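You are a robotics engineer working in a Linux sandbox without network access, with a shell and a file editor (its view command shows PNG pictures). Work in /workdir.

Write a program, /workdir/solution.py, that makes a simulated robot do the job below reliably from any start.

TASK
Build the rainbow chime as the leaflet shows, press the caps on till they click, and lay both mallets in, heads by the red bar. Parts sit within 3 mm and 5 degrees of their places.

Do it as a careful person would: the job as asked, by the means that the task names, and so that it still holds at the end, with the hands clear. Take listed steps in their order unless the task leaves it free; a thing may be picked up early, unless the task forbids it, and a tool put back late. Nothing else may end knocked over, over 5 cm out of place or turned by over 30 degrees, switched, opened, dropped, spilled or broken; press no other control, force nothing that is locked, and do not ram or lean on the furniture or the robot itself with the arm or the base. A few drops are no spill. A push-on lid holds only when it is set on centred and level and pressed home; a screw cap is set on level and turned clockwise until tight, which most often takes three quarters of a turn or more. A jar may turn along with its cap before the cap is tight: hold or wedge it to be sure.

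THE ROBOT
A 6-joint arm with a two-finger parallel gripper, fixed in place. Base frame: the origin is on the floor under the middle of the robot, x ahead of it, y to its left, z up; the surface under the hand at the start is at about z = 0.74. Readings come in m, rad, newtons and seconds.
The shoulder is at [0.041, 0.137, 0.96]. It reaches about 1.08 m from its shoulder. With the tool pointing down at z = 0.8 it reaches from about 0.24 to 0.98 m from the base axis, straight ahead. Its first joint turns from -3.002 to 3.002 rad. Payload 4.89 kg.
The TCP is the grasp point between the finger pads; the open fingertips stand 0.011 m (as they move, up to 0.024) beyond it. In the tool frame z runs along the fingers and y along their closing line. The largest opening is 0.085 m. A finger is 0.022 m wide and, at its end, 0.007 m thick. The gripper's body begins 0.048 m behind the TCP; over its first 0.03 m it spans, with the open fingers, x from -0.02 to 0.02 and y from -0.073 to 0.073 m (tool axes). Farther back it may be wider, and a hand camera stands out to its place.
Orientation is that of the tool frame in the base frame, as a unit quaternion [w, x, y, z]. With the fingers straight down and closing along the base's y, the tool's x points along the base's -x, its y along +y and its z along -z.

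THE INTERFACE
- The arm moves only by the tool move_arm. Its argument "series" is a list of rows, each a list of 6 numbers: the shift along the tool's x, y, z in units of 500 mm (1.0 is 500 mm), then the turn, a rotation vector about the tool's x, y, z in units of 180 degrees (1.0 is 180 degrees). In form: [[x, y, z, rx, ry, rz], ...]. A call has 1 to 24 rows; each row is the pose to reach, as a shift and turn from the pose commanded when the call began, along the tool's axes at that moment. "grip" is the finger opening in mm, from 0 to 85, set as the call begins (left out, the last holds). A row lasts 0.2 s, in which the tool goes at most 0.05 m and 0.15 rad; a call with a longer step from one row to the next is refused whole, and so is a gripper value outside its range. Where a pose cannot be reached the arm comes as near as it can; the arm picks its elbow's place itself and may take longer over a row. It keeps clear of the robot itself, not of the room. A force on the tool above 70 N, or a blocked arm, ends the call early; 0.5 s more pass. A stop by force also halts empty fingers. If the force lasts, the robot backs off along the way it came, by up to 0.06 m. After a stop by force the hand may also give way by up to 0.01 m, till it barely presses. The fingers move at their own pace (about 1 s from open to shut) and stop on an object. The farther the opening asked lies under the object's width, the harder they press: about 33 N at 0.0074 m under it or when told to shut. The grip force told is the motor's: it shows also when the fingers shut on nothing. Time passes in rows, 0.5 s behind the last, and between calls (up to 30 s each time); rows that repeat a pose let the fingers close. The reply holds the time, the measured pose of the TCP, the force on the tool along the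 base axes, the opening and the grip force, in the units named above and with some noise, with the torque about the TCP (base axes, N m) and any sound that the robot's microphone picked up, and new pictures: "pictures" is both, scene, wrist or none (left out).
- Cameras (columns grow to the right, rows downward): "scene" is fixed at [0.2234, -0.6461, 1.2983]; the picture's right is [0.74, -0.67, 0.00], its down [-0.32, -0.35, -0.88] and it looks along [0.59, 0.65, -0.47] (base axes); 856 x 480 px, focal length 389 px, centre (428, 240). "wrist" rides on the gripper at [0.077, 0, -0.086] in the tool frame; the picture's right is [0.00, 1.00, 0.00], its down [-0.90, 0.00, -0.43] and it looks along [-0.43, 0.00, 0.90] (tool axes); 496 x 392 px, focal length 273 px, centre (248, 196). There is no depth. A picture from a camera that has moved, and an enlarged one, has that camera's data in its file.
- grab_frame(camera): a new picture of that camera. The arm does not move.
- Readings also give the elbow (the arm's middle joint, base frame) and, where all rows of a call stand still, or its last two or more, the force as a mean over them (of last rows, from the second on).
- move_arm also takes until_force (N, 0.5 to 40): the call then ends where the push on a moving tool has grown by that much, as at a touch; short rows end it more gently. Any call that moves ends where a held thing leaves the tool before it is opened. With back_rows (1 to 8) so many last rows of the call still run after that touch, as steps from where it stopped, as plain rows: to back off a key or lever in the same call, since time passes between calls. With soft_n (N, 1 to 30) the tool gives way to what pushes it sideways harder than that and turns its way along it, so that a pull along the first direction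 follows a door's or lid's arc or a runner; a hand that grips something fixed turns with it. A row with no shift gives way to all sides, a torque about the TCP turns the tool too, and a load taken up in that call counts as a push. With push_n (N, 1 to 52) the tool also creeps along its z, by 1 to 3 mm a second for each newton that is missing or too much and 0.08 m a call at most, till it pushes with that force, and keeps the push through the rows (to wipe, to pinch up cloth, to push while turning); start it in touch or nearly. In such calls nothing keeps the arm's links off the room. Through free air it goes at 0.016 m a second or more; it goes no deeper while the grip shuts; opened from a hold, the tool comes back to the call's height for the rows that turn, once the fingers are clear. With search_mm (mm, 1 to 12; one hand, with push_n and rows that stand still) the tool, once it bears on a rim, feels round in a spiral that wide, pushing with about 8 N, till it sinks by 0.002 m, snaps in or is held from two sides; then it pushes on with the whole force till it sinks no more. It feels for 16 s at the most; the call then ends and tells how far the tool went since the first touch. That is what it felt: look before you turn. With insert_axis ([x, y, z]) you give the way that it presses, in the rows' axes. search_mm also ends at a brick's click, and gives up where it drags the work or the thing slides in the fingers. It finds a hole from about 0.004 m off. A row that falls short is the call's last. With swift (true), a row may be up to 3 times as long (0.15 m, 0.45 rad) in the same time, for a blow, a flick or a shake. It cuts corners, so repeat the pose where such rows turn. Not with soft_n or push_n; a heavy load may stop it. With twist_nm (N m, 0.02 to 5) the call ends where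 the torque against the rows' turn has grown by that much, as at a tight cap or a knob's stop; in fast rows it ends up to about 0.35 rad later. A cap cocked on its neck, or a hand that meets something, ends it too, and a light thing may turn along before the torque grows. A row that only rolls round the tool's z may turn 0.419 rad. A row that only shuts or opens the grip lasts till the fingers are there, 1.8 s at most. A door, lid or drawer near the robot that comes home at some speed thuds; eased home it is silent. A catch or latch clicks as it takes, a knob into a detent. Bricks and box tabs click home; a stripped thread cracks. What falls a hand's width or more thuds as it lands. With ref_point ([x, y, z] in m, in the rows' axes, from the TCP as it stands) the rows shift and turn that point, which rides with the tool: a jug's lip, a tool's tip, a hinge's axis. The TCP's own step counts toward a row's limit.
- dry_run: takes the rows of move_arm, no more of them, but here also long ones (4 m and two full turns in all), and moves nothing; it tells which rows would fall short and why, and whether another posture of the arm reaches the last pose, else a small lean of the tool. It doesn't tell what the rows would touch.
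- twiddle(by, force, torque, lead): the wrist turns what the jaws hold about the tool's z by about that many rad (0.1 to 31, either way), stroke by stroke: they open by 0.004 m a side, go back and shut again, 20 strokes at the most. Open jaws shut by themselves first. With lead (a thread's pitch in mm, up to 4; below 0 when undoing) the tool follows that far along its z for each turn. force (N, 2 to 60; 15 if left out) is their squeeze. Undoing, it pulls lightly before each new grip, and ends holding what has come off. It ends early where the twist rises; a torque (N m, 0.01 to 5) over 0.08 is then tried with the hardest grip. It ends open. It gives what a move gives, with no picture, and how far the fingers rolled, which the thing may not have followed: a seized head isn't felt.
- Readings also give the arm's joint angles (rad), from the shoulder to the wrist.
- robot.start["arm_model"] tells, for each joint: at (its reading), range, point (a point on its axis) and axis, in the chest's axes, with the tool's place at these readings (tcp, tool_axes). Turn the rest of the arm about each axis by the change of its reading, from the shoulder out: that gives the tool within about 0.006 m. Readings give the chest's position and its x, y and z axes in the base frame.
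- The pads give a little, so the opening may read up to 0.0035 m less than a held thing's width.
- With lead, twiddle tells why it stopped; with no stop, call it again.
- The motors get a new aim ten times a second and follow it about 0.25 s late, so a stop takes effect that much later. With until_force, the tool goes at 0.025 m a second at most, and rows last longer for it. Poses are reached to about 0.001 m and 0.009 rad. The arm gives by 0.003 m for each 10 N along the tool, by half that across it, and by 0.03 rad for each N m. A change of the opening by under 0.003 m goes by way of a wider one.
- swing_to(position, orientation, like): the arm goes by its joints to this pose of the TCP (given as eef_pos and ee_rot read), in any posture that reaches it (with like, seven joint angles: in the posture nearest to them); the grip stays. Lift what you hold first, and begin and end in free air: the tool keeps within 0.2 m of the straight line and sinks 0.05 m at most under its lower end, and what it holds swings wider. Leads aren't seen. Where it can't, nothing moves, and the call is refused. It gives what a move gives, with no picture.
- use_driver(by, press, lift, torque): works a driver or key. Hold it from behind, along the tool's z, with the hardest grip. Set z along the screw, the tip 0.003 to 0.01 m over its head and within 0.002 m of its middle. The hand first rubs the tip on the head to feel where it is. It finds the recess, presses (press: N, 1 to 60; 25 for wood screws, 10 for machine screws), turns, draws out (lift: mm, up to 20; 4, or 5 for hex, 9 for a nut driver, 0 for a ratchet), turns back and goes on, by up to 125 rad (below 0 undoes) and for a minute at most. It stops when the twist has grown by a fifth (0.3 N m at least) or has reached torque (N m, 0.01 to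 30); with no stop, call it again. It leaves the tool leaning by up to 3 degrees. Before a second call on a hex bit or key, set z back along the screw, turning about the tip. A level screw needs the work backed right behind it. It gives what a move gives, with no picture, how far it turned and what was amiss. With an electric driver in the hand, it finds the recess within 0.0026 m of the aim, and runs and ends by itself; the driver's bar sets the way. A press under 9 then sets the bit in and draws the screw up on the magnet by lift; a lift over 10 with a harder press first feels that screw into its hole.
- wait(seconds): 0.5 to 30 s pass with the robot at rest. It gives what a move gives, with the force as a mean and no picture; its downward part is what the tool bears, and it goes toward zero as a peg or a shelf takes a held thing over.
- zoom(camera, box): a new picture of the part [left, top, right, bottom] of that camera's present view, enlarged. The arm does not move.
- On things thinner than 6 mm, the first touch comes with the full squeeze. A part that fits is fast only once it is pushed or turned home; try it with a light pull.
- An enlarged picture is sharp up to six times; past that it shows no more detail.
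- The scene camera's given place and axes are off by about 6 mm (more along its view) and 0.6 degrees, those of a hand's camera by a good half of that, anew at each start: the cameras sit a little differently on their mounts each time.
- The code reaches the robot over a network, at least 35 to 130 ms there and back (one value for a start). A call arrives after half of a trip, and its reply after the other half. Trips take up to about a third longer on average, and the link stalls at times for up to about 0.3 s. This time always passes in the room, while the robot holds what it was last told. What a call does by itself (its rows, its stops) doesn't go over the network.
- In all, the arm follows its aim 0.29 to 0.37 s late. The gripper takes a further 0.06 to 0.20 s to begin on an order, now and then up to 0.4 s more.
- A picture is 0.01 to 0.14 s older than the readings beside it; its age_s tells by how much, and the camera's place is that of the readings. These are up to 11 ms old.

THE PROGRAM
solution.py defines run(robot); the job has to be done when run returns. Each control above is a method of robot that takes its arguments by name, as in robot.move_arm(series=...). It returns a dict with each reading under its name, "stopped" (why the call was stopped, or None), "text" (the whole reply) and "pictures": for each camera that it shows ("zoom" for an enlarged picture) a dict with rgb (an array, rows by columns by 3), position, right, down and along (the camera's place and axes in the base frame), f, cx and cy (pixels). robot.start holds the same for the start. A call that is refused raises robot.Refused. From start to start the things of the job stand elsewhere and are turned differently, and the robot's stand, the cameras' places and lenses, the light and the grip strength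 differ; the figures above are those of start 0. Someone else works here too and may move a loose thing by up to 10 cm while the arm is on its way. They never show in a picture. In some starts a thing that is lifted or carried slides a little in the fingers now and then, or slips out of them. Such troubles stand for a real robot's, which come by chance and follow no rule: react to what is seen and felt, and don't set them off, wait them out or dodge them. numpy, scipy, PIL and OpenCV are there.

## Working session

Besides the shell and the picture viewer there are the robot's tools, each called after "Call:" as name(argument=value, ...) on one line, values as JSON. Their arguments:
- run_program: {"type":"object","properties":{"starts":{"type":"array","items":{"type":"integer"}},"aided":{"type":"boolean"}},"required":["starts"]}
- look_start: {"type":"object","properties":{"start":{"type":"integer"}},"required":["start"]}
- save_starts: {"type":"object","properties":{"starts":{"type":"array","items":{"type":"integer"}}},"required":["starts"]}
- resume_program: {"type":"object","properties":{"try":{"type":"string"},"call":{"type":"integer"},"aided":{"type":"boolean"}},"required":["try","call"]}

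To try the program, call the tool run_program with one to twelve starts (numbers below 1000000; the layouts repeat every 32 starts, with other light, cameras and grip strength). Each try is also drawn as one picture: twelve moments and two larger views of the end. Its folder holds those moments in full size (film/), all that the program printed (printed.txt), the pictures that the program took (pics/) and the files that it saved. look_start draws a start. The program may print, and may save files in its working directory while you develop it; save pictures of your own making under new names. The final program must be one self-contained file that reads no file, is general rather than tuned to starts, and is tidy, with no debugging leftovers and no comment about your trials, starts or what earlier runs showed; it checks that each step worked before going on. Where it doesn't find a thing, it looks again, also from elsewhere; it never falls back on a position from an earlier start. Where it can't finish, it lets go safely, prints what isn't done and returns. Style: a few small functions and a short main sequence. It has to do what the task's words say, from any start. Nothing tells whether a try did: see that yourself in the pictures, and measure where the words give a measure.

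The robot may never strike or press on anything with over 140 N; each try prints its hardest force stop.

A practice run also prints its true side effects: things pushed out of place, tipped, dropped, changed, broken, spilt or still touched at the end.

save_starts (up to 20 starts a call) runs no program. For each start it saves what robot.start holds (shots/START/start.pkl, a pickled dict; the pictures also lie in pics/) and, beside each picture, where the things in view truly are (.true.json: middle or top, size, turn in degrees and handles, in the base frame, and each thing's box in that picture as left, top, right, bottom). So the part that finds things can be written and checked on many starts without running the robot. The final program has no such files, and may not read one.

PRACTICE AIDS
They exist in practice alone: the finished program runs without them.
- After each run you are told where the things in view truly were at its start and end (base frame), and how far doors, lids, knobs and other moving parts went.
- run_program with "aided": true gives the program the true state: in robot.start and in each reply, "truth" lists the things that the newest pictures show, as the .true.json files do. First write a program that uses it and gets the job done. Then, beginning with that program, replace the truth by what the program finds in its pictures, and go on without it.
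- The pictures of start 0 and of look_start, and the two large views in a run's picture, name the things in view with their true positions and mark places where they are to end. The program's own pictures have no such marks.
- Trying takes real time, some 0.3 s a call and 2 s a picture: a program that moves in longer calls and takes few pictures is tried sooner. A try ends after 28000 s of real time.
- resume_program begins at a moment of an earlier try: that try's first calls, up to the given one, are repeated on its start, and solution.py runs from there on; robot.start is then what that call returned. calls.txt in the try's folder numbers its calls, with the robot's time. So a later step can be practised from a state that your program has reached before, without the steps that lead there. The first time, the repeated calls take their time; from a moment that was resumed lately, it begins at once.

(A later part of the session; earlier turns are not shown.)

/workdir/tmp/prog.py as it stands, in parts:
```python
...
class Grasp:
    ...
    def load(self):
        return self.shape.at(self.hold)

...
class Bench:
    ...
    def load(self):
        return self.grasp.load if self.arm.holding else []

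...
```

View /workdir/runs/029_start16/film.png

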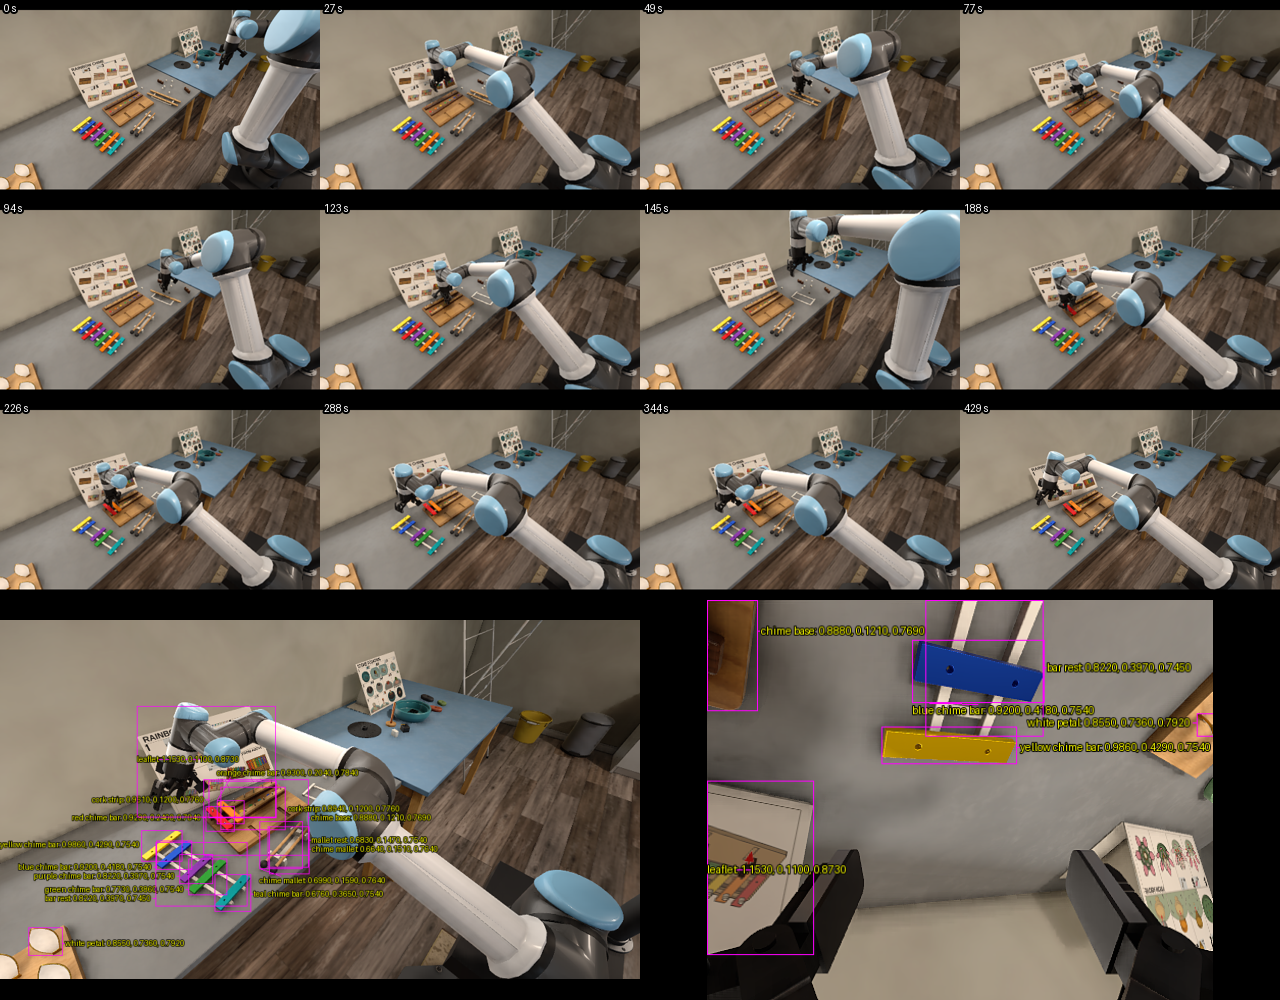

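View /workdir/runs/029_start17/film.png

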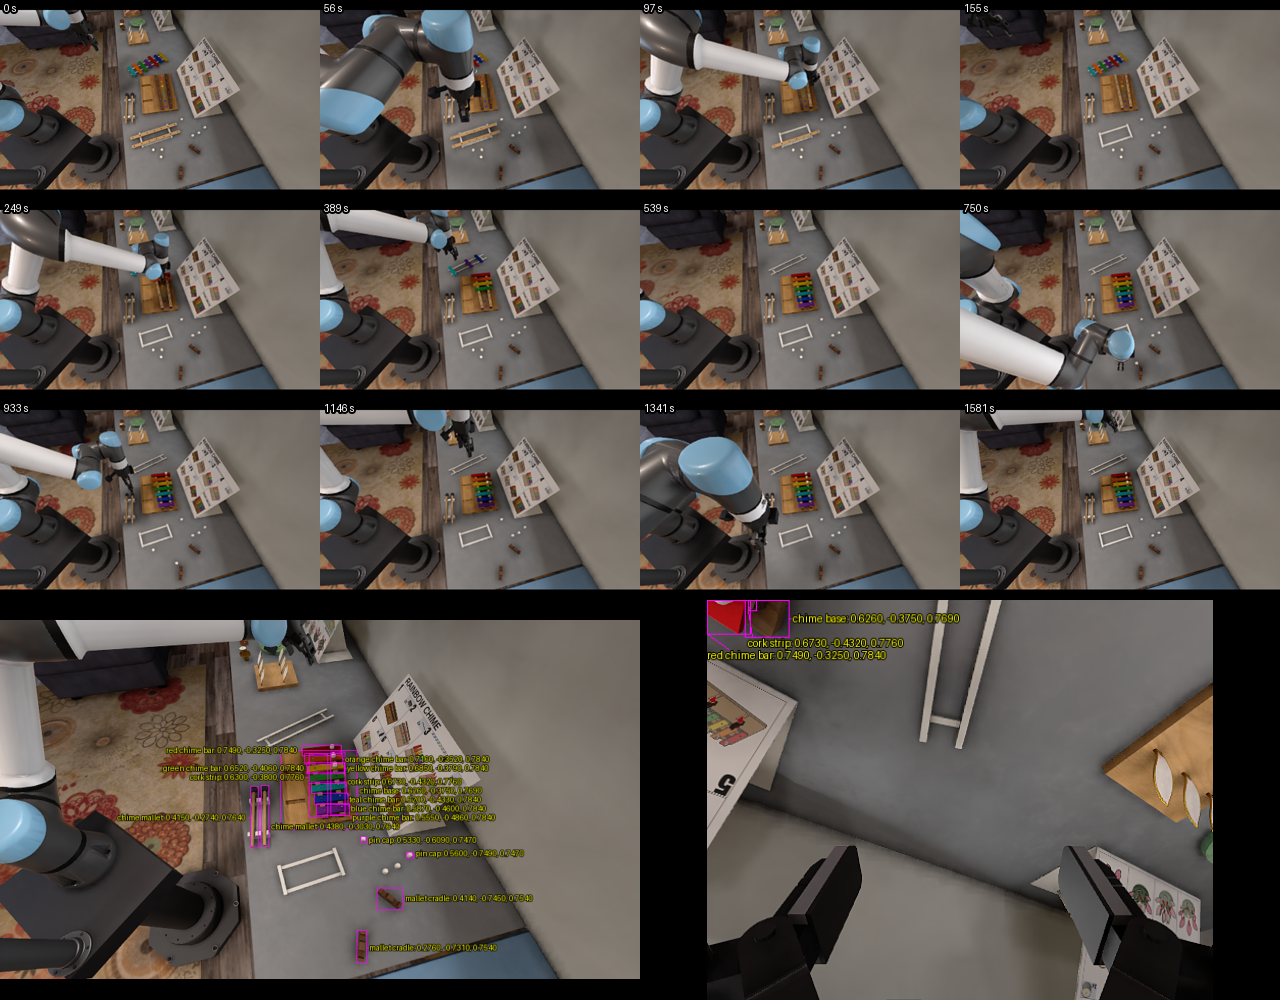

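View /workdir/runs/029_start20/film.png

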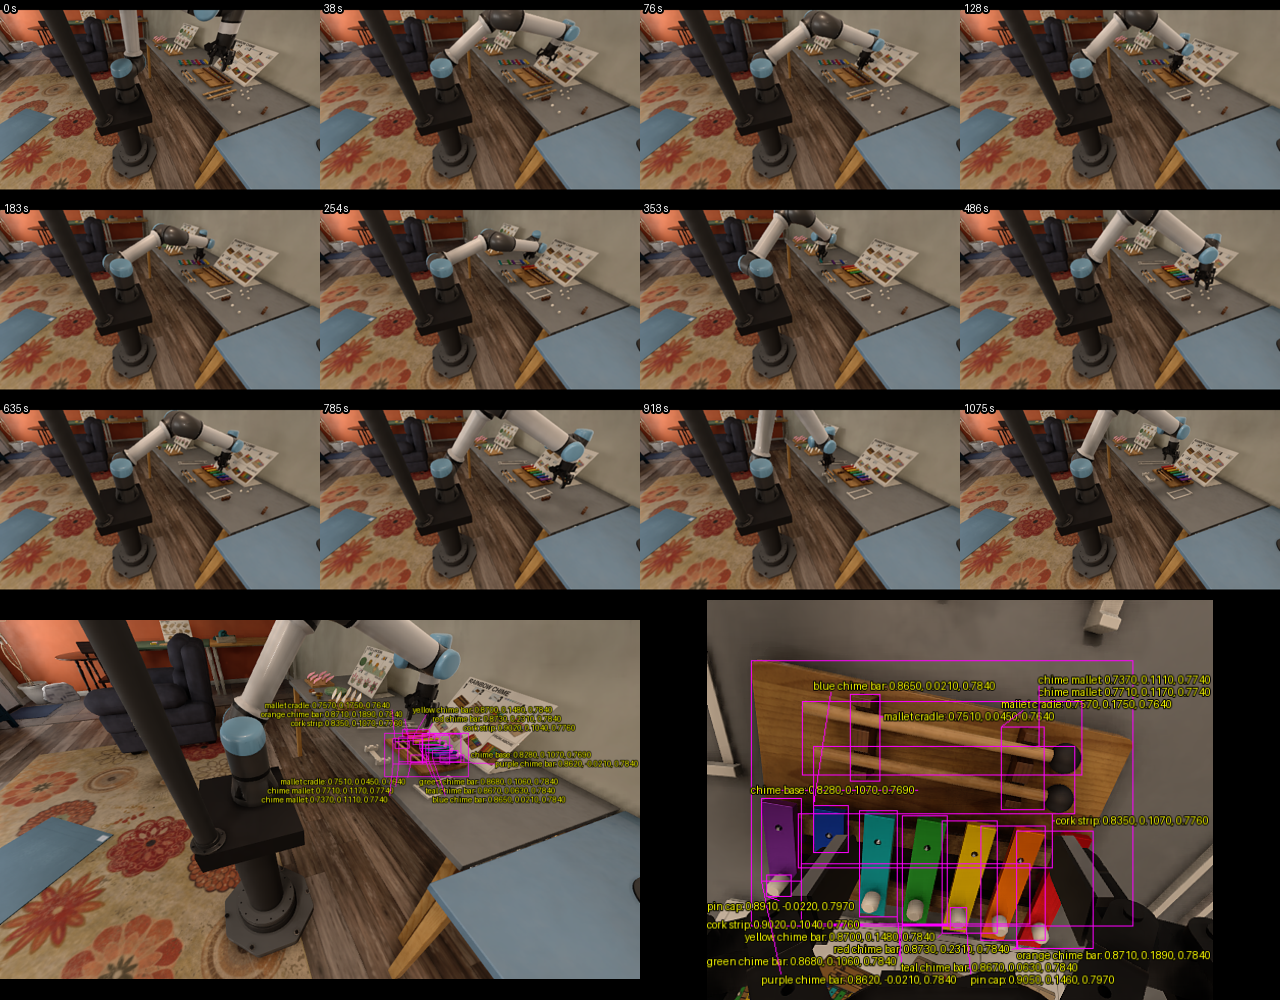

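```bash
cd /workdir; ls shots | sort -n | tr '\n' ' '; echo; ls runs | tr '\n' ' '; echo; ls dev; cat dev/build.py; cat dev/tail.py; cat dev/calls.py; ls runs/029_start16; head -c 1500 runs/029_start16/calls.txt
```

```text
0 1 2 3 4 5 6 7 8 9 10 11 12 13 14 15 
002_start0 003_start0 004_start0 005_start0 006_start0 006_start1 006_start11 006_start12 006_start13 006_start14 006_start2 006_start3 006_start4 006_start5 006_start8 006_start9 007_start0 008_start0 008_start1 008_start2 008_start4 009_start10 009_start11 009_start12 009_start13 009_start14 009_start15 009_start3 009_start5 009_start6 009_start7 009_start8 009_start9 010_start10 010_start11 010_start8 011_start32 011_start33 011_start34 011_start35 012_start35 012_start36 013_start32 013_start33 014_start32 014_start33 015_start33 015_start35 015_start37 015_start38 016_start33 016_start39 016_start40 016_start41 017_start33 017_start40 017_start42 017_start43 018_start39 018_start43 019_start43 020_start65 020_start68 020_start71 020_start74 021_start34 021_start37 021_start44 021_start71 022_start34 022_start38 022_start45 022_start71 023_start33 023_start36 023_start38 023_start41 023_start46 023_start71 024_start66 024_start67 024_start69 024_start70 024_start71 024_start72 024_start73 024_start75 025_start73 026_start73 027_start100 027_start107 027_start76 027_start77 027_start78 027_start79 027_start96 027_start97 027_start98 027_start99 028_start101 028_start102 028_start103 028_start104 028_start105 028_start106 028_start107 028_start108 028_start109 028_start110 028_start111 028_start130 029_start16 029_start17 029_start18 029_start19 029_start20 029_start21 
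base_lib.py
build.py
cal1.py
cal2.py
calls.py
col.py
ed.py
ends.py
ex1.py
ex2.py
ex3.py
ex4.py
ex5.py
far.py
hook_drop.py
hook_edge.py
hook_gap.py
hook_near.py
hook_rake.py
hook_small.py
hook_strip.py
mont.py
odd.py
off.py
slips.py
src_v1
t.py
t1.py
t2.py
t3.py
t4.py
t5.py
t6.py
t7.py
t8.py
tail.py
u1.py
u2.py
u3.py
u4.py
u5.py
u6.py
u7.py
v1.py
v2.py
v3.py
v4.py
v5.py
v6.py
w1.py
w10.py
w11.py
w12.py
w13.py
w14.py
w15.py
w16.py
w17.py
w18.py
w19.py
w2.py
w3.py
w4.py
w5.py
w6.py
w7.py
w8.py
w9.py
import glob,sys
src=''.join(open(f).read() for f in sorted(glob.glob('/workdir/src/*.py')))
if len(sys.argv)>1 and sys.argv[1]=='final':
    src=''.join(l for l in src.splitlines(True) if not l.rstrip().endswith('#D'))
else:
    src+=open('/workdir/dev/tail.py').read()
    for f in sys.argv[1:]: src+=open(f).read()
open('/workdir/solution.py','w').write(src); compile(src,'solution.py','exec'); print(len(src.splitlines()),'lines')


# ---- development only
import pickle, time, traceback, sys
np.set_printoptions(precision=2, suppress=True, linewidth=250, legacy='1.25')
LOG, NOTES_, FITS, STATE = [], [], [], {'t': 0, 'pics': 0}
def show(T):
    return np.r_[T[:3, 3], Rotation.from_matrix(T[:3, :3]).as_euler('xyz', degrees=True)].round(1)
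def note(*a):
    NOTES_.append(f"{STATE['t']:6.1f} c{len(LOG) - 1} p{STATE['pics'] - 1} " + ' '.join(str(x) for x in a))
_view_init = View.__init__
def _vi(self, *a):
    _view_init(self, *a); self.id = STATE['pics'] - 1
View.__init__ = _vi
_POOL = {}
def _share(screens):
    return [_POOL.setdefault(x.tobytes(), np.float32(x)) for x in screens]
def _keepfit(shape, views, guess, spread, tries, screens, out, by, **k):
    if by not in ('fit_all', '<listcomp>') or 'axes' in k:
        FITS.append(dict(shape=shape.name, views=[v.id for v in views], guess=guess, spread=spread, tries=tries, screens=_share(screens), k=k, out=out,
                         mount=views[0].mount.copy(), by=by))
    return out
_fit, _fit_all = fit, fit_all
def fit(shape, view, guess, spread, tries, screens=(), **k):
    return _keepfit(shape, [view], guess, spread, tries, screens, _fit(shape, view, guess, spread, tries, screens, **k), sys._getframe(1).f_code.co_name, **k)
def fit_all(shape, views, guess, spread, tries, screens=()):
    return _keepfit(shape, views, guess, spread, tries, screens, _fit_all(shape, views, guess, spread, tries, screens), sys._getframe(1).f_code.co_name)
class Spy:
    def __init__(s, robot):
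        s.r, s.start, s.Refused = robot, robot.start, robot.Refused
        s.keep('start', {}, robot.start)
    def keep(s, name, k, r):
        d = {a: b for a, b in r.items() if a not in ('pictures', 'text')}
        d['call'], d['args'] = name, k
        d['pictures'] = {c: {**p, 'rgb': cv2.imencode('.jpg', p['rgb'], [cv2.IMWRITE_JPEG_QUALITY, 96, cv2.IMWRITE_JPEG_SAMPLING_FACTOR, cv2.IMWRITE_JPEG_SAMPLING_FACTOR_444])[1]} for c, p in r.get('pictures', {}).items() if c != 'scene'}
        STATE['pics'] += len(d['pictures']); STATE['t'] = r.get('clock', STATE['t']); LOG.append(d)
        if r.get('stopped') and 'as much as was asked' not in r['stopped']: note('STOP', r['stopped'][:150])
        if r.get('heard') and r['heard'] != 'snap': note('HEARD', r['heard'])
    def __getattr__(s, name):
        def call(**k):
            r = getattr(s.r, name)(**k); s.keep(name, k, r); return r
        return call
_run = run
def run(robot):
    t = time.process_time()
    try: _run(Spy(robot))
    except Exception: note('CRASH', traceback.format_exc()); print(traceback.format_exc()[-600:])
    finally:
        note('end cpu', round(time.process_time() - t))
        pickle.dump((LOG, FITS), open('log.pkl', 'wb')); open('notes.txt', 'w').write('\n'.join(NOTES_) + '\n')
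        print('troubles', sum('TROUBLE' in n for n in NOTES_), 'calls', len(LOG))
import pickle,sys,numpy as np
np.set_printoptions(precision=1,suppress=True,linewidth=200)
for a in sys.argv[1:]:
    run,lo,hi=a.split(':'); L,F=pickle.load(open(f'/workdir/runs/{run}/log.pkl','rb')); print('==',run)
    for i in range(int(lo),int(hi)+1):
        d=L[i]; k=dict(d['args']); n=len(k.pop('series',[]))
        print(i,round(d.get('clock',0),1),d['call'],n,k if d['call']=='move_arm' else '',np.array(d.get('eef_pos',[0]))*1000,d.get('ft_force'),d.get('width'),d.get('grip_force'),(d.get('stopped') or '')[:70],d.get('heard',''))
calls.txt
film
film.png
pics
printed.txt
solution.py
1 1.9 s move_arm
2 2.0 s grab_frame
3 4.4 s move_arm
4 4.5 s grab_frame
5 6.9 s move_arm
6 7.0 s grab_frame
7 9.0 s move_arm
8 9.1 s grab_frame
9 11.7 s move_arm
10 11.8 s grab_frame
11 14.4 s move_arm
12 14.4 s grab_frame
13 16.0 s move_arm
14 16.3 s grab_frame
15 18.5 s move_arm
16 18.6 s grab_frame
17 21.6 s move_arm
18 21.7 s grab_frame
19 24.6 s move_arm
20 24.7 s grab_frame
21 26.9 s move_arm
22 27.0 s grab_frame
23 28.6 s move_arm
24 28.7 s grab_frame
25 31.3 s move_arm
26 31.4 s grab_frame
27 33.4 s move_arm
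28 33.5 s grab_frame
29 37.1 s move_arm
30 37.2 s grab_frame
31 42.4 s move_arm
32 42.5 s grab_frame
33 43.8 s zoom
34 45.4 s move_arm
35 45.5 s grab_frame
36 46.7 s zoom
37 49.4 s move_arm
38 51.2 s move_arm
39 51.3 s grab_frame
40 52.5 s move_arm
41 55.1 s move_arm
42 56.9 s move_arm
43 58.8 s move_arm
44 58.9 s grab_frame
45 60.1 s move_arm
46 63.3 s move_arm
47 63.4 s grab_frame
48 64.8 s move_arm
49 64.9 s grab_frame
50 66.9 s move_arm
51 68.0 s move_arm
52 69.2 s move_arm
53 70.4 s move_arm
54 71.5 s move_arm
55 77.1 s move_arm
56 79.0 s move_arm
57 80.3 s move_arm
58 81.9 s move_arm
59 83.1 s move_arm
60 86.8 s move_arm
61 86.9 s grab_frame
62 88.1 s zoom
63 89.7 s move_arm
64 89.8 s grab_frame
65 91.2 s zoom
66 93.9 s move_arm
67 95.5 s move_arm
68 95.5 s grab_frame
69 96.8 s move_arm
70 98.2 s move_arm
71 100.7 s move_arm
72 102.1 s move_arm
73 104.0 s move_arm
74 104.1 s grab_frame
75 105.3 s move_arm
76 109.1 s move_arm
77 109.2 s grab_frame
78 110.6 s 
```

```bash
cd /workdir; ls runs/029_start20/pics | wc -l; ls runs/029_start20/pics | tail -70 | tr '\n' ' '; cat dev/mont.py; cat dev/ends.py; cat dev/ed.py; cat dev/odd.py; python - <<'E'
import json,glob,pickle,numpy as np
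for s in range(16):
    f=sorted(glob.glob(f'shots/{s}/pics/*scene.true.json') or glob.glob(f'shots/{s}/**/*.true.json',recursive=True))
    t=json.load(open(f[0]))
    if s==0: print(f, str(t)[:600])
    st=pickle.load(open(f'shots/{s}/start.pkl','rb'))
    L=t if isinstance(t,list) else t.get('things',t)
    print(s, st['eef_pos'], [(x['name'],x.get('middle'),x.get('turn_deg',x.get('turn'))) for x in L if x['name'] in('chime base','leaflet')])
E
```

```text
554
787_wrist.json 787_wrist.png 789_wrist.json 789_wrist.png 801_wrist.json 801_wrist.png 802_zoom.json 802_zoom.png 803_zoom.json 803_zoom.png 805_wrist.json 805_wrist.png 806_zoom.json 806_zoom.png 808_wrist.json 808_wrist.png 809_zoom.json 809_zoom.png 811_wrist.json 811_wrist.png 812_zoom.json 812_zoom.png 815_wrist.json 815_wrist.png 824_wrist.json 824_wrist.png 825_wrist.json 825_wrist.png 828_wrist.json 828_wrist.png 830_wrist.json 830_wrist.png 842_wrist.json 842_wrist.png 843_zoom.json 843_zoom.png 844_zoom.json 844_zoom.png 846_wrist.json 846_wrist.png 847_zoom.json 847_zoom.png 849_wrist.json 849_wrist.png 850_zoom.json 850_zoom.png 852_wrist.json 852_wrist.png 853_zoom.json 853_zoom.png 856_wrist.json 856_wrist.png 868_wrist.json 868_wrist.png 869_wrist.json 869_wrist.png 872_wrist.json 872_wrist.png 874_wrist.json 874_wrist.png 885_wrist.json 885_wrist.png 886_zoom.json 886_zoom.png 887_zoom.json 887_zoom.png 889_wrist.json 889_wrist.png 890_zoom.json 890_zoom.png import sys
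from PIL import Image, ImageDraw
def mont(files,out,cols=3,size=(496,392)):
    rows=(len(files)+cols-1)//cols
    W=Image.new('RGB',(cols*size[0],rows*size[1]))
    for i,f in enumerate(files):
        im=Image.open(f).convert('RGB'); 
        s=min(size[0]/im.width,size[1]/im.height); im=im.resize((int(im.width*s),int(im.height*s)),Image.LANCZOS)
        ImageDraw.Draw(im).text((2,2),f.split('/')[-1],fill=(255,255,0))
        W.paste(im,(i%cols*size[0],i//cols*size[1]))
    W.save(out)
if __name__=='__main__':
    import glob,os
    d=glob.glob('/workdir/runs/'+sys.argv[1]+'*')[0]
    cols=int(os.environ.get('C',3)); sc=float(os.environ.get('S',1))
    fs=[]
    for n in sys.argv[2:]:
        if '-' in n:
            a,b=map(int,n.split('-')); ns=range(a,b+1)
            for k in ns: fs+=sorted(glob.glob(f'{d}/pics/{k:03d}_*.png'))
        else:
            k=n.rstrip('swz'); suf=n[len(k):]
            fs+=sorted(glob.glob(f'{d}/pics/{int(k):03d}_{suf}*.png'))
    mont(fs,os.environ.get('O','/workdir/tmp/m.png'),min(cols,len(fs)),(int(496*sc),int(392*sc)))
import sys,glob,cv2,numpy as np
ims=[]
for d in sorted(glob.glob(f'/workdir/runs/{sys.argv[1]}*')):
    fs=sorted(glob.glob(d+'/pics/*wrist*.png')+glob.glob(d+'/pics/*wrist*.jpg'))
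    im=cv2.imread(fs[-1])[:300,50:446]; im=cv2.resize(im,(380,288)); cv2.putText(im,d.split('start')[1],(3,15),0,.55,(0,255,255),2); ims.append(im)
while len(ims)%4: ims.append(ims[0]*0)
cv2.imwrite('/workdir/tmp/m.png',np.vstack([np.hstack(ims[i:i+4]) for i in range(0,len(ims),4)]))
def sub(f,a,b,n=1):
    f='/workdir/'+(f if '/' in f else 'src/'+f); s=open(f).read(); assert s.count(a)>=1,(f,a); open(f,'w').write(s.replace(a,b,n))
def span(f,a,b,new):
    f='/workdir/src/'+f; s=open(f).read(); i=s.index(a); j=s.index(b,i+1) if b else len(s); open(f,'w').write(s[:i]+new+s[j:])
import sys,re,glob,numpy as np
def nums(s): return [float(x) for x in re.findall(r'-?\d+\.?\d*(?:e-?\d+)?',s)]
W=int(sys.argv[2]) if len(sys.argv)>2 else 125
for d in sorted(glob.glob(f'/workdir/runs/{sys.argv[1]}*/notes.txt')):
    print('==',d.split('/')[-2]); part=''; low=0
    for l in open(d):
        w=l.split(); 
        if len(w)<4 or not w[1].startswith('c'): print(l[:150].rstrip()); continue
        k=w[3]; n=nums(' '.join(w[4:])); odd=k in('TROUBLE','STOP','HEARD','felt','CRASH','blocked','!','park','DROP','end','FAILED')
        if k=='STOP' and 'it sank' in l: odd=False
        if k=='plan': part=w[4]; odd='False' in l or len(n)<3 or n[-1]>14
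        if k=='base' and w[4]!='check': odd=float(w[0])>50
        if k=='base' and w[4]=='check': odd=max(map(abs,n[:2]))>1.2 or n[6]<.5
        if k=='overview': odd=max(map(abs,n[:2]))>1 or n[6]<.6
        if k=='hold': odd=max(map(abs,n[3:6]))>2.5 or abs(n[1])>4 or abs(n[2])>2 or n[-2]<.5
        if k=='pregrasp': odd=max(map(abs,n[:2]))>2 or n[3]<.5
        if k=='seated': odd=max(map(abs,n[:3]))>1.8 or n[6]<.45
        if k=='inspect':
            odd=.36<n[-1]<.55; low+=n[-1]<=.36
        if k=='pressed': odd='snap' not in l
        if k=='end': l=l.strip()+f' low inspects {low}'
        if odd: print(part[:6].ljust(6),re.sub(r' +',' ',l.strip())[:W])
['shots/0/pics/000_scene.true.json'] {'time_s': 0.0, 'things': [{'name': 'chime base', 'centre': [0.759, 0.169, 0.769], 'size': [0.31, 0.23, 0.057], 'yaw': -98.0, 'tilt': 0, 'foot_top_z': [0.74, 0.797], 'box': [313, 211, 437, 290]}, {'name': 'cork strip', 'centre': [0.721, -0.058, 0.754], 'size': [0.28, 0.016, 0.008], 'yaw': -5.0, 'tilt': 0, 'foot_top_z': [0.75, 0.758], 'box': [360, 266, 461, 314]}, {'name': 'cork strip', 'centre': [0.717, -0.105, 0.754], 'size': [0.28, 0.016, 0.008], 'yaw': -5.0, 'tilt': 0, 'foot_top_z': [0.75, 0.758], 'box': [371, 274, 474, 325]}, {'name': 'red chime bar', 'centre': [0.803, 0.462, 0.754], 'size
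0 [0.5376, 0.2013, 1.0494] [('chime base', None, None)]
1 [0.3389, -0.2893, 1.0834] [('chime base', None, None)]
2 [0.547, 0.1334, 0.9905] [('chime base', None, None)]
3 [0.3916, -0.2009, 1.0337] [('chime base', None, None)]
4 [0.4435, -0.2945, 1.0046] [('chime base', None, None)]
5 [0.4139, 0.4416, 0.9883] [('chime base', None, None)]
6 [0.3862, -0.3276, 1.0266] [('chime base', None, None)]
7 [0.5274, 0.1895, 1.0879] [('chime base', None, None)]
8 [0.4747, 0.4272, 1.0852] [('chime base', None, None)]
9 [0.5128, -0.1251, 1.0676] [('chime base', None, None)]
10 [0.402, 0.2586, 1.0268] [('chime base', None, None)]
11 [0.5559, -0.0719, 1.0673] [('chime base', None, None)]
12 [0.4778, -0.4069, 1.0204] [('chime base', None, None)]
13 [0.4729, -0.1814, 1.0441] [('chime base', None, None)]
14 [0.5903, -0.2437, 0.9833] [('chime base', None, None)]
15 [0.5158, -0.3631, 1.0048] [('chime base', None, None)]
```

```bash
cd /workdir; python - <<'E'
import json,glob,pickle,numpy as np
for s in range(16):
    T={}
    for f in sorted(glob.glob(f'shots/{s}/pics/*.true.json')):
        for x in json.load(open(f))['things']: T[(x['name'],tuple(x['centre']))]=x
    st=pickle.load(open(f'shots/{s}/start.pkl','rb'))
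    sc=st['pictures']['scene']
    P=np.array([x['centre'][:2] for x in T.values() if any(k in x['name'] for k in('chime','cork','cap','cradle'))])
    h=np.degrees(np.arctan2(P[:,1],P[:,0])); r=np.hypot(*P.T)
    print(s, [(x['name'],x['centre'][:2],x['yaw']) for x in T.values() if x['name'] in('chime base','leaflet')], 'head',h.min().round(),h.max().round(),'r',r.min().round(2),r.max().round(2), np.round(sc['position'],2))
E
grep -h "joint\|chest" runs/029_start17/printed.txt | head; cd dev; C=4 S=.8 python mont.py 029_start20 761-830; ls ../runs/029_start20/pics | grep png | tail -60 | tr '\n' ' '
```

```text
0 [('chime base', [0.759, 0.169], -98.0)] head -25.0 37.0 r 0.56 1.02 [ 0.22 -0.65  1.3 ]
1 [('chime base', [0.766, 0.028], -86.0)] head -32.0 32.0 r 0.56 0.95 [ 0.4  -0.5   1.46]
2 [('chime base', [0.769, 0.124], 88.0)] head -26.0 31.0 r 0.6 0.99 [0.05 0.5  1.29]
3 [('chime base', [0.725, 0.091], -89.0)] head -24.0 36.0 r 0.51 0.96 [0.05 0.5  1.3 ]
4 [('chime base', [0.721, 0.092], -80.0)] head -31.0 38.0 r 0.5 1.0 [0.05 0.65 1.46]
5 [('chime base', [0.816, 0.118], -80.0)] head -21.0 31.0 r 0.57 1.08 [ 0.05 -0.65  1.3 ]
6 [('chime base', [0.745, 0.08], -92.0)] head -31.0 30.0 r 0.54 0.95 [0.22 0.65 1.46]
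7 [('chime base', [0.78, 0.098], -101.0)] head -24.0 37.0 r 0.55 0.99 [0.05 0.65 1.3 ]
8 [('chime base', [0.738, 0.124], -92.0)] head -26.0 41.0 r 0.49 0.9 [ 0.22 -0.5   1.46]
9 [('chime base', [0.788, -0.06], -91.0)] head -32.0 23.0 r 0.58 1.1 [ 0.22 -0.65  1.3 ]
10 [('chime base', [0.778, -0.014], -93.0)] head -30.0 27.0 r 0.55 0.95 [ 0.05 -0.5   1.46]
11 [('chime base', [0.839, 0.114], 89.0)] head -22.0 34.0 r 0.65 1.03 [0.4  0.65 1.29]
12 [('chime base', [0.853, 0.004], -92.0)] head -32.0 20.0 r 0.65 1.02 [0.4  0.65 1.3 ]
13 [('chime base', [0.696, -0.023], -92.0)] head -39.0 26.0 r 0.51 0.96 [0.4  0.5  1.46]
14 [('chime base', [0.892, 0.017], -96.0)] head -36.0 23.0 r 0.65 1.06 [0.05 0.65 1.46]
15 [('chime base', [0.759, 0.005], -88.0)] head -32.0 23.0 r 0.55 1.0 [0.22 0.5  1.46]
718_zoom.png 721_wrist.png 723_wrist.png 725_wrist.png 727_wrist.png 729_wrist.png 731_wrist.png 733_wrist.png 735_wrist.png 737_wrist.png 739_wrist.png 740_zoom.png 742_wrist.png 743_zoom.png 746_wrist.png 756_wrist.png 760_wrist.png 762_wrist.png 770_wrist.png 771_zoom.png 773_wrist.png 774_zoom.png 777_wrist.png 783_wrist.png 784_wrist.png 787_wrist.png 789_wrist.png 801_wrist.png 802_zoom.png 803_zoom.png 805_wrist.png 806_zoom.png 808_wrist.png 809_zoom.png 811_wrist.png 812_zoom.png 815_wrist.png 824_wrist.png 825_wrist.png 828_wrist.png 830_wrist.png 842_wrist.png 843_zoom.png 844_zoom.png 846_wrist.png 847_zoom.png 849_wrist.png 850_zoom.png 852_wrist.png 853_zoom.png 856_wrist.png 868_wrist.png 869_wrist.png 872_wrist.png 874_wrist.png 885_wrist.png 886_zoom.png 887_zoom.png 889_wrist.png 890_zoom.png 
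```

View /workdir/tmp/m.png

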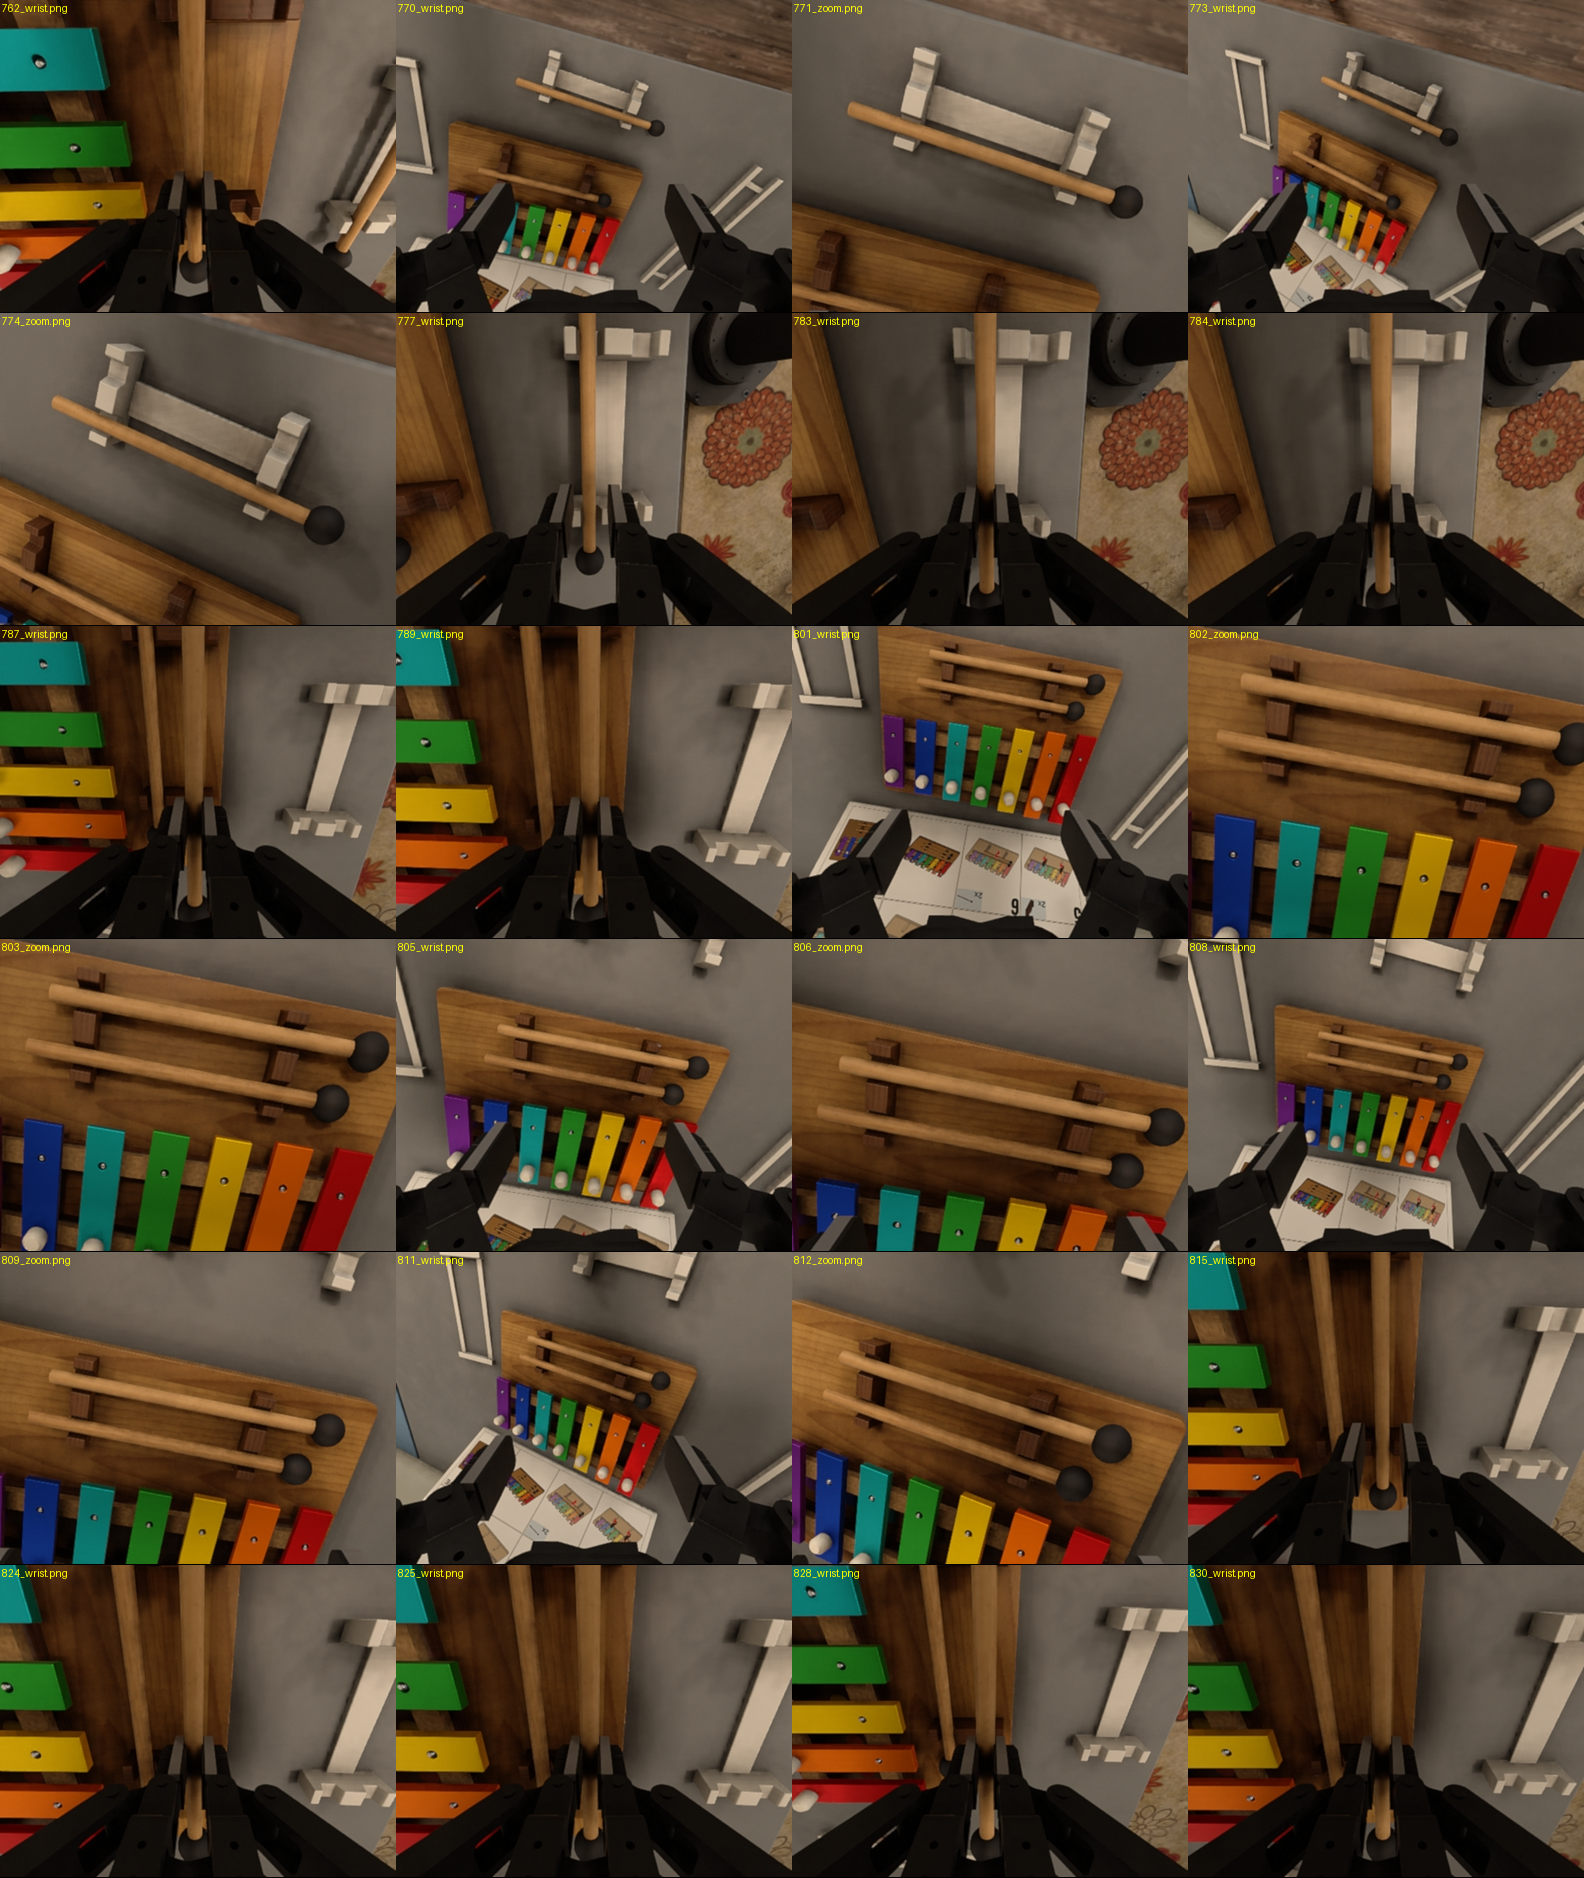

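Call:
save_starts(starts=[16,17,18,19,20,21])

```text
shots/16: start.pkl, pics/000_scene.true.json, pics/000_wrist.true.json
shots/17: start.pkl, pics/000_scene.true.json, pics/000_wrist.true.json
shots/18: start.pkl, pics/000_scene.true.json, pics/000_wrist.true.json
shots/19: start.pkl, pics/000_scene.true.json, pics/000_wrist.true.json
shots/20: start.pkl, pics/000_scene.true.json, pics/000_wrist.true.json
shots/21: start.pkl, pics/000_scene.true.json, pics/000_wrist.true.json
```

```bash
cd /workdir; grep -n "#D" src/*.py | cut -c1-210; for d in runs/028*; do echo $d; grep -A14 "plan mallet" $d/notes.txt | grep -E " (plan|hold|seated)" | cut -c1-150; done | head -80
```

```text
src/c_vision.py:22:        self.raw = picture["rgb"]  #D
src/d_arm.py:119:        note("search", reply["text"][-300:].replace("\n", " "))  #D
src/f_bench.py:102:    note("cast", cast)  #D
src/f_bench.py:120:        note("base", show(frame), [round(f[1], 2) for f in fits])  #D
src/f_bench.py:130:    note("overview", gap(bench.base, frame) / np.repeat([1, DEG], 3), round(support, 2))  #D
src/f_bench.py:146:    note("leaflet", len(seen), show(foot))  #D
src/f_bench.py:156:            note("calib", yaw, show(frame), round(support, 2))  #D
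src/f_bench.py:166:    note("mount", step[6:9], step[9:] * 1e3, "base", show(nudged(level, step[:6])), "median px", round(miss, 3))  #D
src/f_bench.py:202:    note("spot", shape.name, [(round(s, 2), *f[:3, 3].round()) for s, f in found[:8]])  #D
src/f_bench.py:231:    note("inspect", shape.name, show(frame), round(support, 2))  #D
src/f_bench.py:274:    note("channel", round(white.max(), 2), grid.reshape(-1, 3)[white.argmax()])  #D
src/f_bench.py:296:        note("seated", gap(goal, frame) / np.repeat([1, DEG], 3), round(support, 2), shape.name)  #D
src/g_job.py:53:    note("plan", shape.name, bool(place), *([show(frame @ inv(best.hold) @ DOWN), best.jaw, round(best.cost, 1), round(least, 1)] if best else []))  #D
src/g_job.py:97:    note("pregrasp", gap(frame, again)[:3], round(support, 2), gap(frame, both) / np.repeat([1, DEG], 3), round(agreed, 2))  #D
src/g_job.py:109:        note("blocked on the way down", gap(tool, arm.tool)[:3])  #D
src/g_job.py:115:    note("gripped", round(arm.opening, 1), arm.squeeze, gap(tool, arm.tool)[:3], arm.force)  #D
src/g_job.py:140:        note("wide hold", round(support, 2), round(slid[1], 2))  #D
src/g_job.py:142:    note("hold", gap(pose(), inv(arm.tool) @ frame @ inv(grasp.hold))[3:] / DEG, (inv(arm.tool) @ frame - grasp.hold)[:3, 3], [round(f[1], 2) for f in fits], round(support, 2), round(arm.openin
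src/g_job.py:155:    note("entry", gap(raised(tool, shape.entry + 2), arm.tool) / np.repeat([1, DEG], 3))  #D
src/g_job.py:158:    note("sunk", arm.tool[:3, 3] - tool[:3, 3], arm.force, arm.heard)  #D
src/g_job.py:161:        note("felt", arm.tool[:3, 3] - tool[:3, 3], arm.force, arm.heard)  #D
src/g_job.py:167:            note("pressed", arm.tool[:3, 3] - tool[:3, 3], arm.force, arm.heard)  #D
src/g_job.py:183:        note("base check", gap(bench.base, frame) / np.repeat([1, DEG], 3), round(support, 2))  #D
src/g_job.py:208:    note("park", show(tool @ DOWN), "part", show(tool @ grasp.hold), round(tilt(tool @ grasp.hold)))  #D
src/g_job.py:212:    note("parked", arm.tool[:3, 3] - tool[:3, 3], arm.force)  #D
src/g_job.py:224:            note("drag", shape.name, show(tool @ DOWN), shift)  #D
src/g_job.py:228:                note("dragged", arm.tool[:3, 3] - tool[:3, 3], arm.force)  #D
src/g_job.py:248:            note("rake", slant, show(tool @ DOWN))  #D
src/g_job.py:252:                note("raked", arm.tool[:3, 3] - tool[:3, 3], arm.force)  #D
src/g_job.py:299:        note("TROUBLE", shape.name, arm.opening, show(arm.tool @ DOWN))  #D
runs/028_start101
 841.2 c638 p229 plan mallet True [603.4 134.3 777.7   4.   -0.  -87.5] [0. 1. 0.] 0.1 1.9
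 855.4 c647 p231 hold [-3.71  0.88  0.12] [ 0.2  -0.04  0.6 ] [0.86, 0.86] 0.86 9.4
 860.8 c652 p233 hold [-0.08 -0.34  0.16] [-0.01 -0.05 -0.54] [0.88] 0.88 9.4
 880.8 c667 p237 plan mallet True [643.2 137.  779.   -8.1  -5.9 -86.7] [0. 1. 0.] 0.5 2.4
 897.5 c678 p239 hold [ 8.15  0.42 -0.75] [ 0.14 -0.03  0.35] [0.86, 0.85] 0.86 9.3
 902.5 c683 p241 hold [ 0.32 -0.2   0.  ] [-0.05 -0.02 -0.37] [0.86] 0.86 9.3
 919.9 c695 p243 seated [ 0.92  1.03 -0.34  0.07  0.39 -0.35] 0.83 mallet
 919.9 c696 p244 seated [ 1.79  1.28 -0.08  0.13  0.18 -0.2 ] 0.84 mallet
runs/028_start102
 885.0 c670 p236 plan mallet True [539.6  68.6 777.4   4.    0.  -92.3] [0. 1. 0.] 0.1 1.5
 899.5 c679 p238 hold [-3.89  0.67  0.02] [0.04 0.05 0.39] [0.82, 0.82] 0.82 9.8
 905.0 c684 p240 hold [ 0.59 -0.09  0.21] [-0.03 -0.16 -0.29] [0.84] 0.84 9.8
 925.4 c699 p244 plan mallet True [577.3  66.5 778.4  -0.    6.  -92.3] [0. 1. 0.] 0.1 1.4
 940.6 c709 p246 hold [-0.43  0.32  0.09] [-0.24  0.01  0.21] [0.88] 0.88 9.6
 946.0 c714 p248 hold [ 0.26 -0.03  0.07] [ 0.01 -0.17 -0.17] [0.82] 0.82 9.6
 964.5 c726 p250 seated [-0.01  0.41 -0.18 -0.42  0.39 -0.12] 0.75 mallet
 964.5 c727 p251 seated [ 0.41  0.73 -0.22  0.21  0.33  0.11] 0.78 mallet
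runs/028_start103
 876.8 c647 p228 plan mallet True [549.2  80.9 777.4  -4.    0.   87. ] [-0. -1. -0.] 0.1 1.6
 891.1 c656 p230 hold [ 3.89 -0.35 -0.04] [-0.28  0.01  1.3 ] [0.84, 0.82] 0.84 9.5
 896.8 c661 p232 hold [ 0.2   0.32 -0.  ] [ 0.04 -0.14 -0.6 ] [0.83] 0.83 9.5
 916.6 c676 p236 plan mallet True [589.2  80.3 779.6   8.1  11.9  88.7] [-0. -1. -0.] 0.9 2.8
 932.4 c686 p238 hold [-7.86 -0.17 -1.66] [0.16 0.01 0.11] [0.85, 0.85] 0.85 9.5
 938.0 c691 p240 hold [ 0.14  0.32 -0.07] [ 0.48  0.02 -0.64] [0.83] 0.83 9.5
 955.2 c703 p242 seated [-0.31  0.33  0.07  0.18  0.07  0.39] 0.82 mallet
 955.2 c704 p243 seated [-1.72  0.68  0.19 -0.21  0.15 -0.31] 0.85 mallet
runs/028_start104
 886.6 c638 p224 plan mallet True [484.6  38.9 777.8  -4.1   6.  -83.1] [0. 1. 0.] 0.2 1.9
 903.4 c649 p226 hold [-0.01  0.71  0.15] [-0.03 -0.03  0.15] [0.86, 0.87] 0.87 9.4
 909.7 c654 p228 hold [ 0.04 -0.12  0.  ] [ 0.02 -0.01 -0.2 ] [0.81, 0.81] 0.81 9.4
 929.4 c668 p232 plan mallet True [518.9  43.4 778.4   3.9   6.  -82.2] [0. 1. 0.] 0.2 1.8
 945.3 c678 p234 hold [-4.    0.75 -0.21] [-0.11  0.02  0.49] [0.89, 0.88] 0.89 9.6
 951.3 c683 p236 hold [ 0.02 -0.41 -0.09] [ 0.07  0.03 -0.73] [0.86] 0.86 9.6
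 970.2 c695 p238 seated [-0.33  0.52 -0.12 -0.45  0.55 -0.03] 0.73 mallet
 970.2 c696 p239 seated [ 0.68  0.02 -0.25  0.18  0.12 -0.25] 0.73 mallet
runs/028_start105
 856.4 c647 p243 plan mallet True [578.9  -8.5 779.9   8.2  11.9 -89.1] [0. 1. 0.] 0.9 2.4
 871.6 c656 p245 hold [-0.2   0.28  0.1 ] [ 0.12 -0.18  0.44] [0.88, 0.88] 0.88 9.6
 877.1 c661 p247 hold [-8.08 -0.51 -1.66] [ 0.11 -0.01 -0.76] [0.89, 0.89] 0.89 9.6
 893.6 c672 p251 plan mallet True [619.9  -6.5 779.1  -8.1  -5.9 -90. ] [0. 1. 0.] 0.5 2.2
 907.8 c681 p253 hold [ 8.24  0.7  -0.6 ] [ 0.45 -0.27  0.27] [0.86, 0.85] 0.86 9.8
 912.8 c686 p255 hold [ 0.38 -0.41 -0.11] [-0.1   0.01 -0.86] [0.82] 0.82 9.8
 927.1 c695 p257 seated [ 0.19  1.49  0.06 -0.15  0.42  0.03] 0.85 mallet
 927.1 c696 p258 seated [ 0.38  1.21  0.01  0.03  0.26 -0.17] 0.65 mallet
runs/028_start106
 816.9 c615 p224 plan mallet True [544.9 113.5 779.7   8.    5.9 -97. ] [0. 1. 0.] 0.5 2.7
 832.9 c625 p226 hold [-7.66  1.   -0.83] [-0.15  0.02  0.04] [0.87, 0.87] 0.87 9.6
 838.8 c630 p228 hold [-0.13 -0.37 -0.05] [ 0.04  0.04 -0.61] [0.87] 0.87 9.6
 858.0 c644 p232 plan mallet True [586.1 109.3 780.8   8.    5.9  83.1] [-0. -1. -0.] 1.2 3.3
 872.4 c653 p234 hold [ 0.14 -0.23 -0.02] [ 0.08 -0.01  0.94] [0.72, 0.9] 0.9 9.5
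 877.9 c658 p236 hold [ 0.06 -0.03 -0.08] [ 0.12  0.   -0.09] [0.67, 0.87] 0.87 9.5
 895.4 c670 p238 seated [ 0.25 -0.1  -0.25  0.07  0.82  0.3 ] 0.84 mallet
 895.4 c671 p239 seated [-0.06  0.83  0.02  0.16  0.88 -0.09] 0.86 mallet
runs/028_start107
 897.1 c687 p248 plan mallet True [639.5 145.8 779.6   8.    5.9 -89. ] [0. 1. 0.] 0.5 3.0
 912.8 c697 p250 hold [ 0.15  0.42 -0.05] [-0.1   0.12  0.15] [0.87, 0.87] 0.87 9.7
 923.0 c703 p252 hold [ 0.3  -1.    0.13] [ 0.11 -0.03 -1.5 ] [0.86, 0.86] 0.86 9.7
 942.8 c718 p256 plan mallet True [678.5 146.6 777.    0.    0.   90.2] [-0. -1. -0.] 0.0 1.4
 956.4 c727 p258 hold [-0.05 -0.07  0.1 ] [ 0.13  0.1  -0.23] [0.83] 0.83 9.7
 966.6 c733 p260 hold [ 0.05  0.7  -0.19] [ 0.52 -0.07  0.17] [0.82] 0.82 9.7
 984.0 c745 p262 seated [ 1.42 -1.73 -0.33  0.1   0.1   0.15] 0.73 mallet
 984.0 c746 p263 seated [-0.53 -1.79 -0.18 -0.12  0.15 -0.03] 0.76 mallet
runs/028_start108
 858.1 c652 p224 plan mallet True [649.7  52.9 776.3   3.9   0.  -83.6] [0. 1. 0.] 0.1 1.2
 874.1 c663 p226 hold [-4.3   1.89  0.2 ] [-0.3   0.11  0.24] [0.84, 0.84] 0.84 9.7
 879.5 c668 p228 hold [ 0.15 -0.11  0.01] [-0.01  0.   -0.3 ] [0.87] 0.87 9.7
 900.7 c683 p232 plan mallet True [689.1  58.1 780.8  -8.1  -5.9 -82.7] [0. 1. 0.] 1.2 3.3
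 917.1 c694 p234 hold [ 8.25  0.56 -0.67] [ 0.04  0.06 -0.19] [0.86, 0.85] 0.86 9.5
 922.0 c699 p236 hold [-0.14 -0.19  0.01] [-0.07  0.03 -0.51] [0.83] 0.83 9.5
 938.8 c711 p238 seated [ 0.35 -0.24 -0.14 -0.46  0.86 -0.36] 0.78 mallet
 938.8 c712 p239 seated [-0.5   0.32 -0.    0.37  0.89 -0.39] 0.81 mallet
runs/028_start109
 809.7 c616 p225 plan mallet True [506.   58.  778.8  -0.1  -6.  -89.6] [0. 1. 0.] 0.1 1.4
 823.3 c625 p227 hold [-0.04  0.59 -0.08] [0.18 0.04 0.84] [0.82] 0.82 9.7
 828.7 c630 p229 hold [ 0.35 -0.02  0.04] [-0.03 -0.02 -0.14] [0.83] 0.83 9.7
 848.8 c645 p233 plan mallet True [545.1  58.4 779.1  -8.2  -5.9 -88.8] [0. 1. 0.] 0.5 2.4
 862.0 c653 p235 hold [ 8.2   0.44 -0.81] [ 0.22 -0.03  0.56] [0.88, 0.87] 0.88 9.8
 867.0 c658 p237 hold [0.09 0.1  0.02] [-0.01 -0.01 -0.01] [0.85] 0.85 9.8
 884.6 c670 p239 seated [ 0.25  0.25 -0.27 -0.38  0.29 -0.33] 0.73 mallet
```

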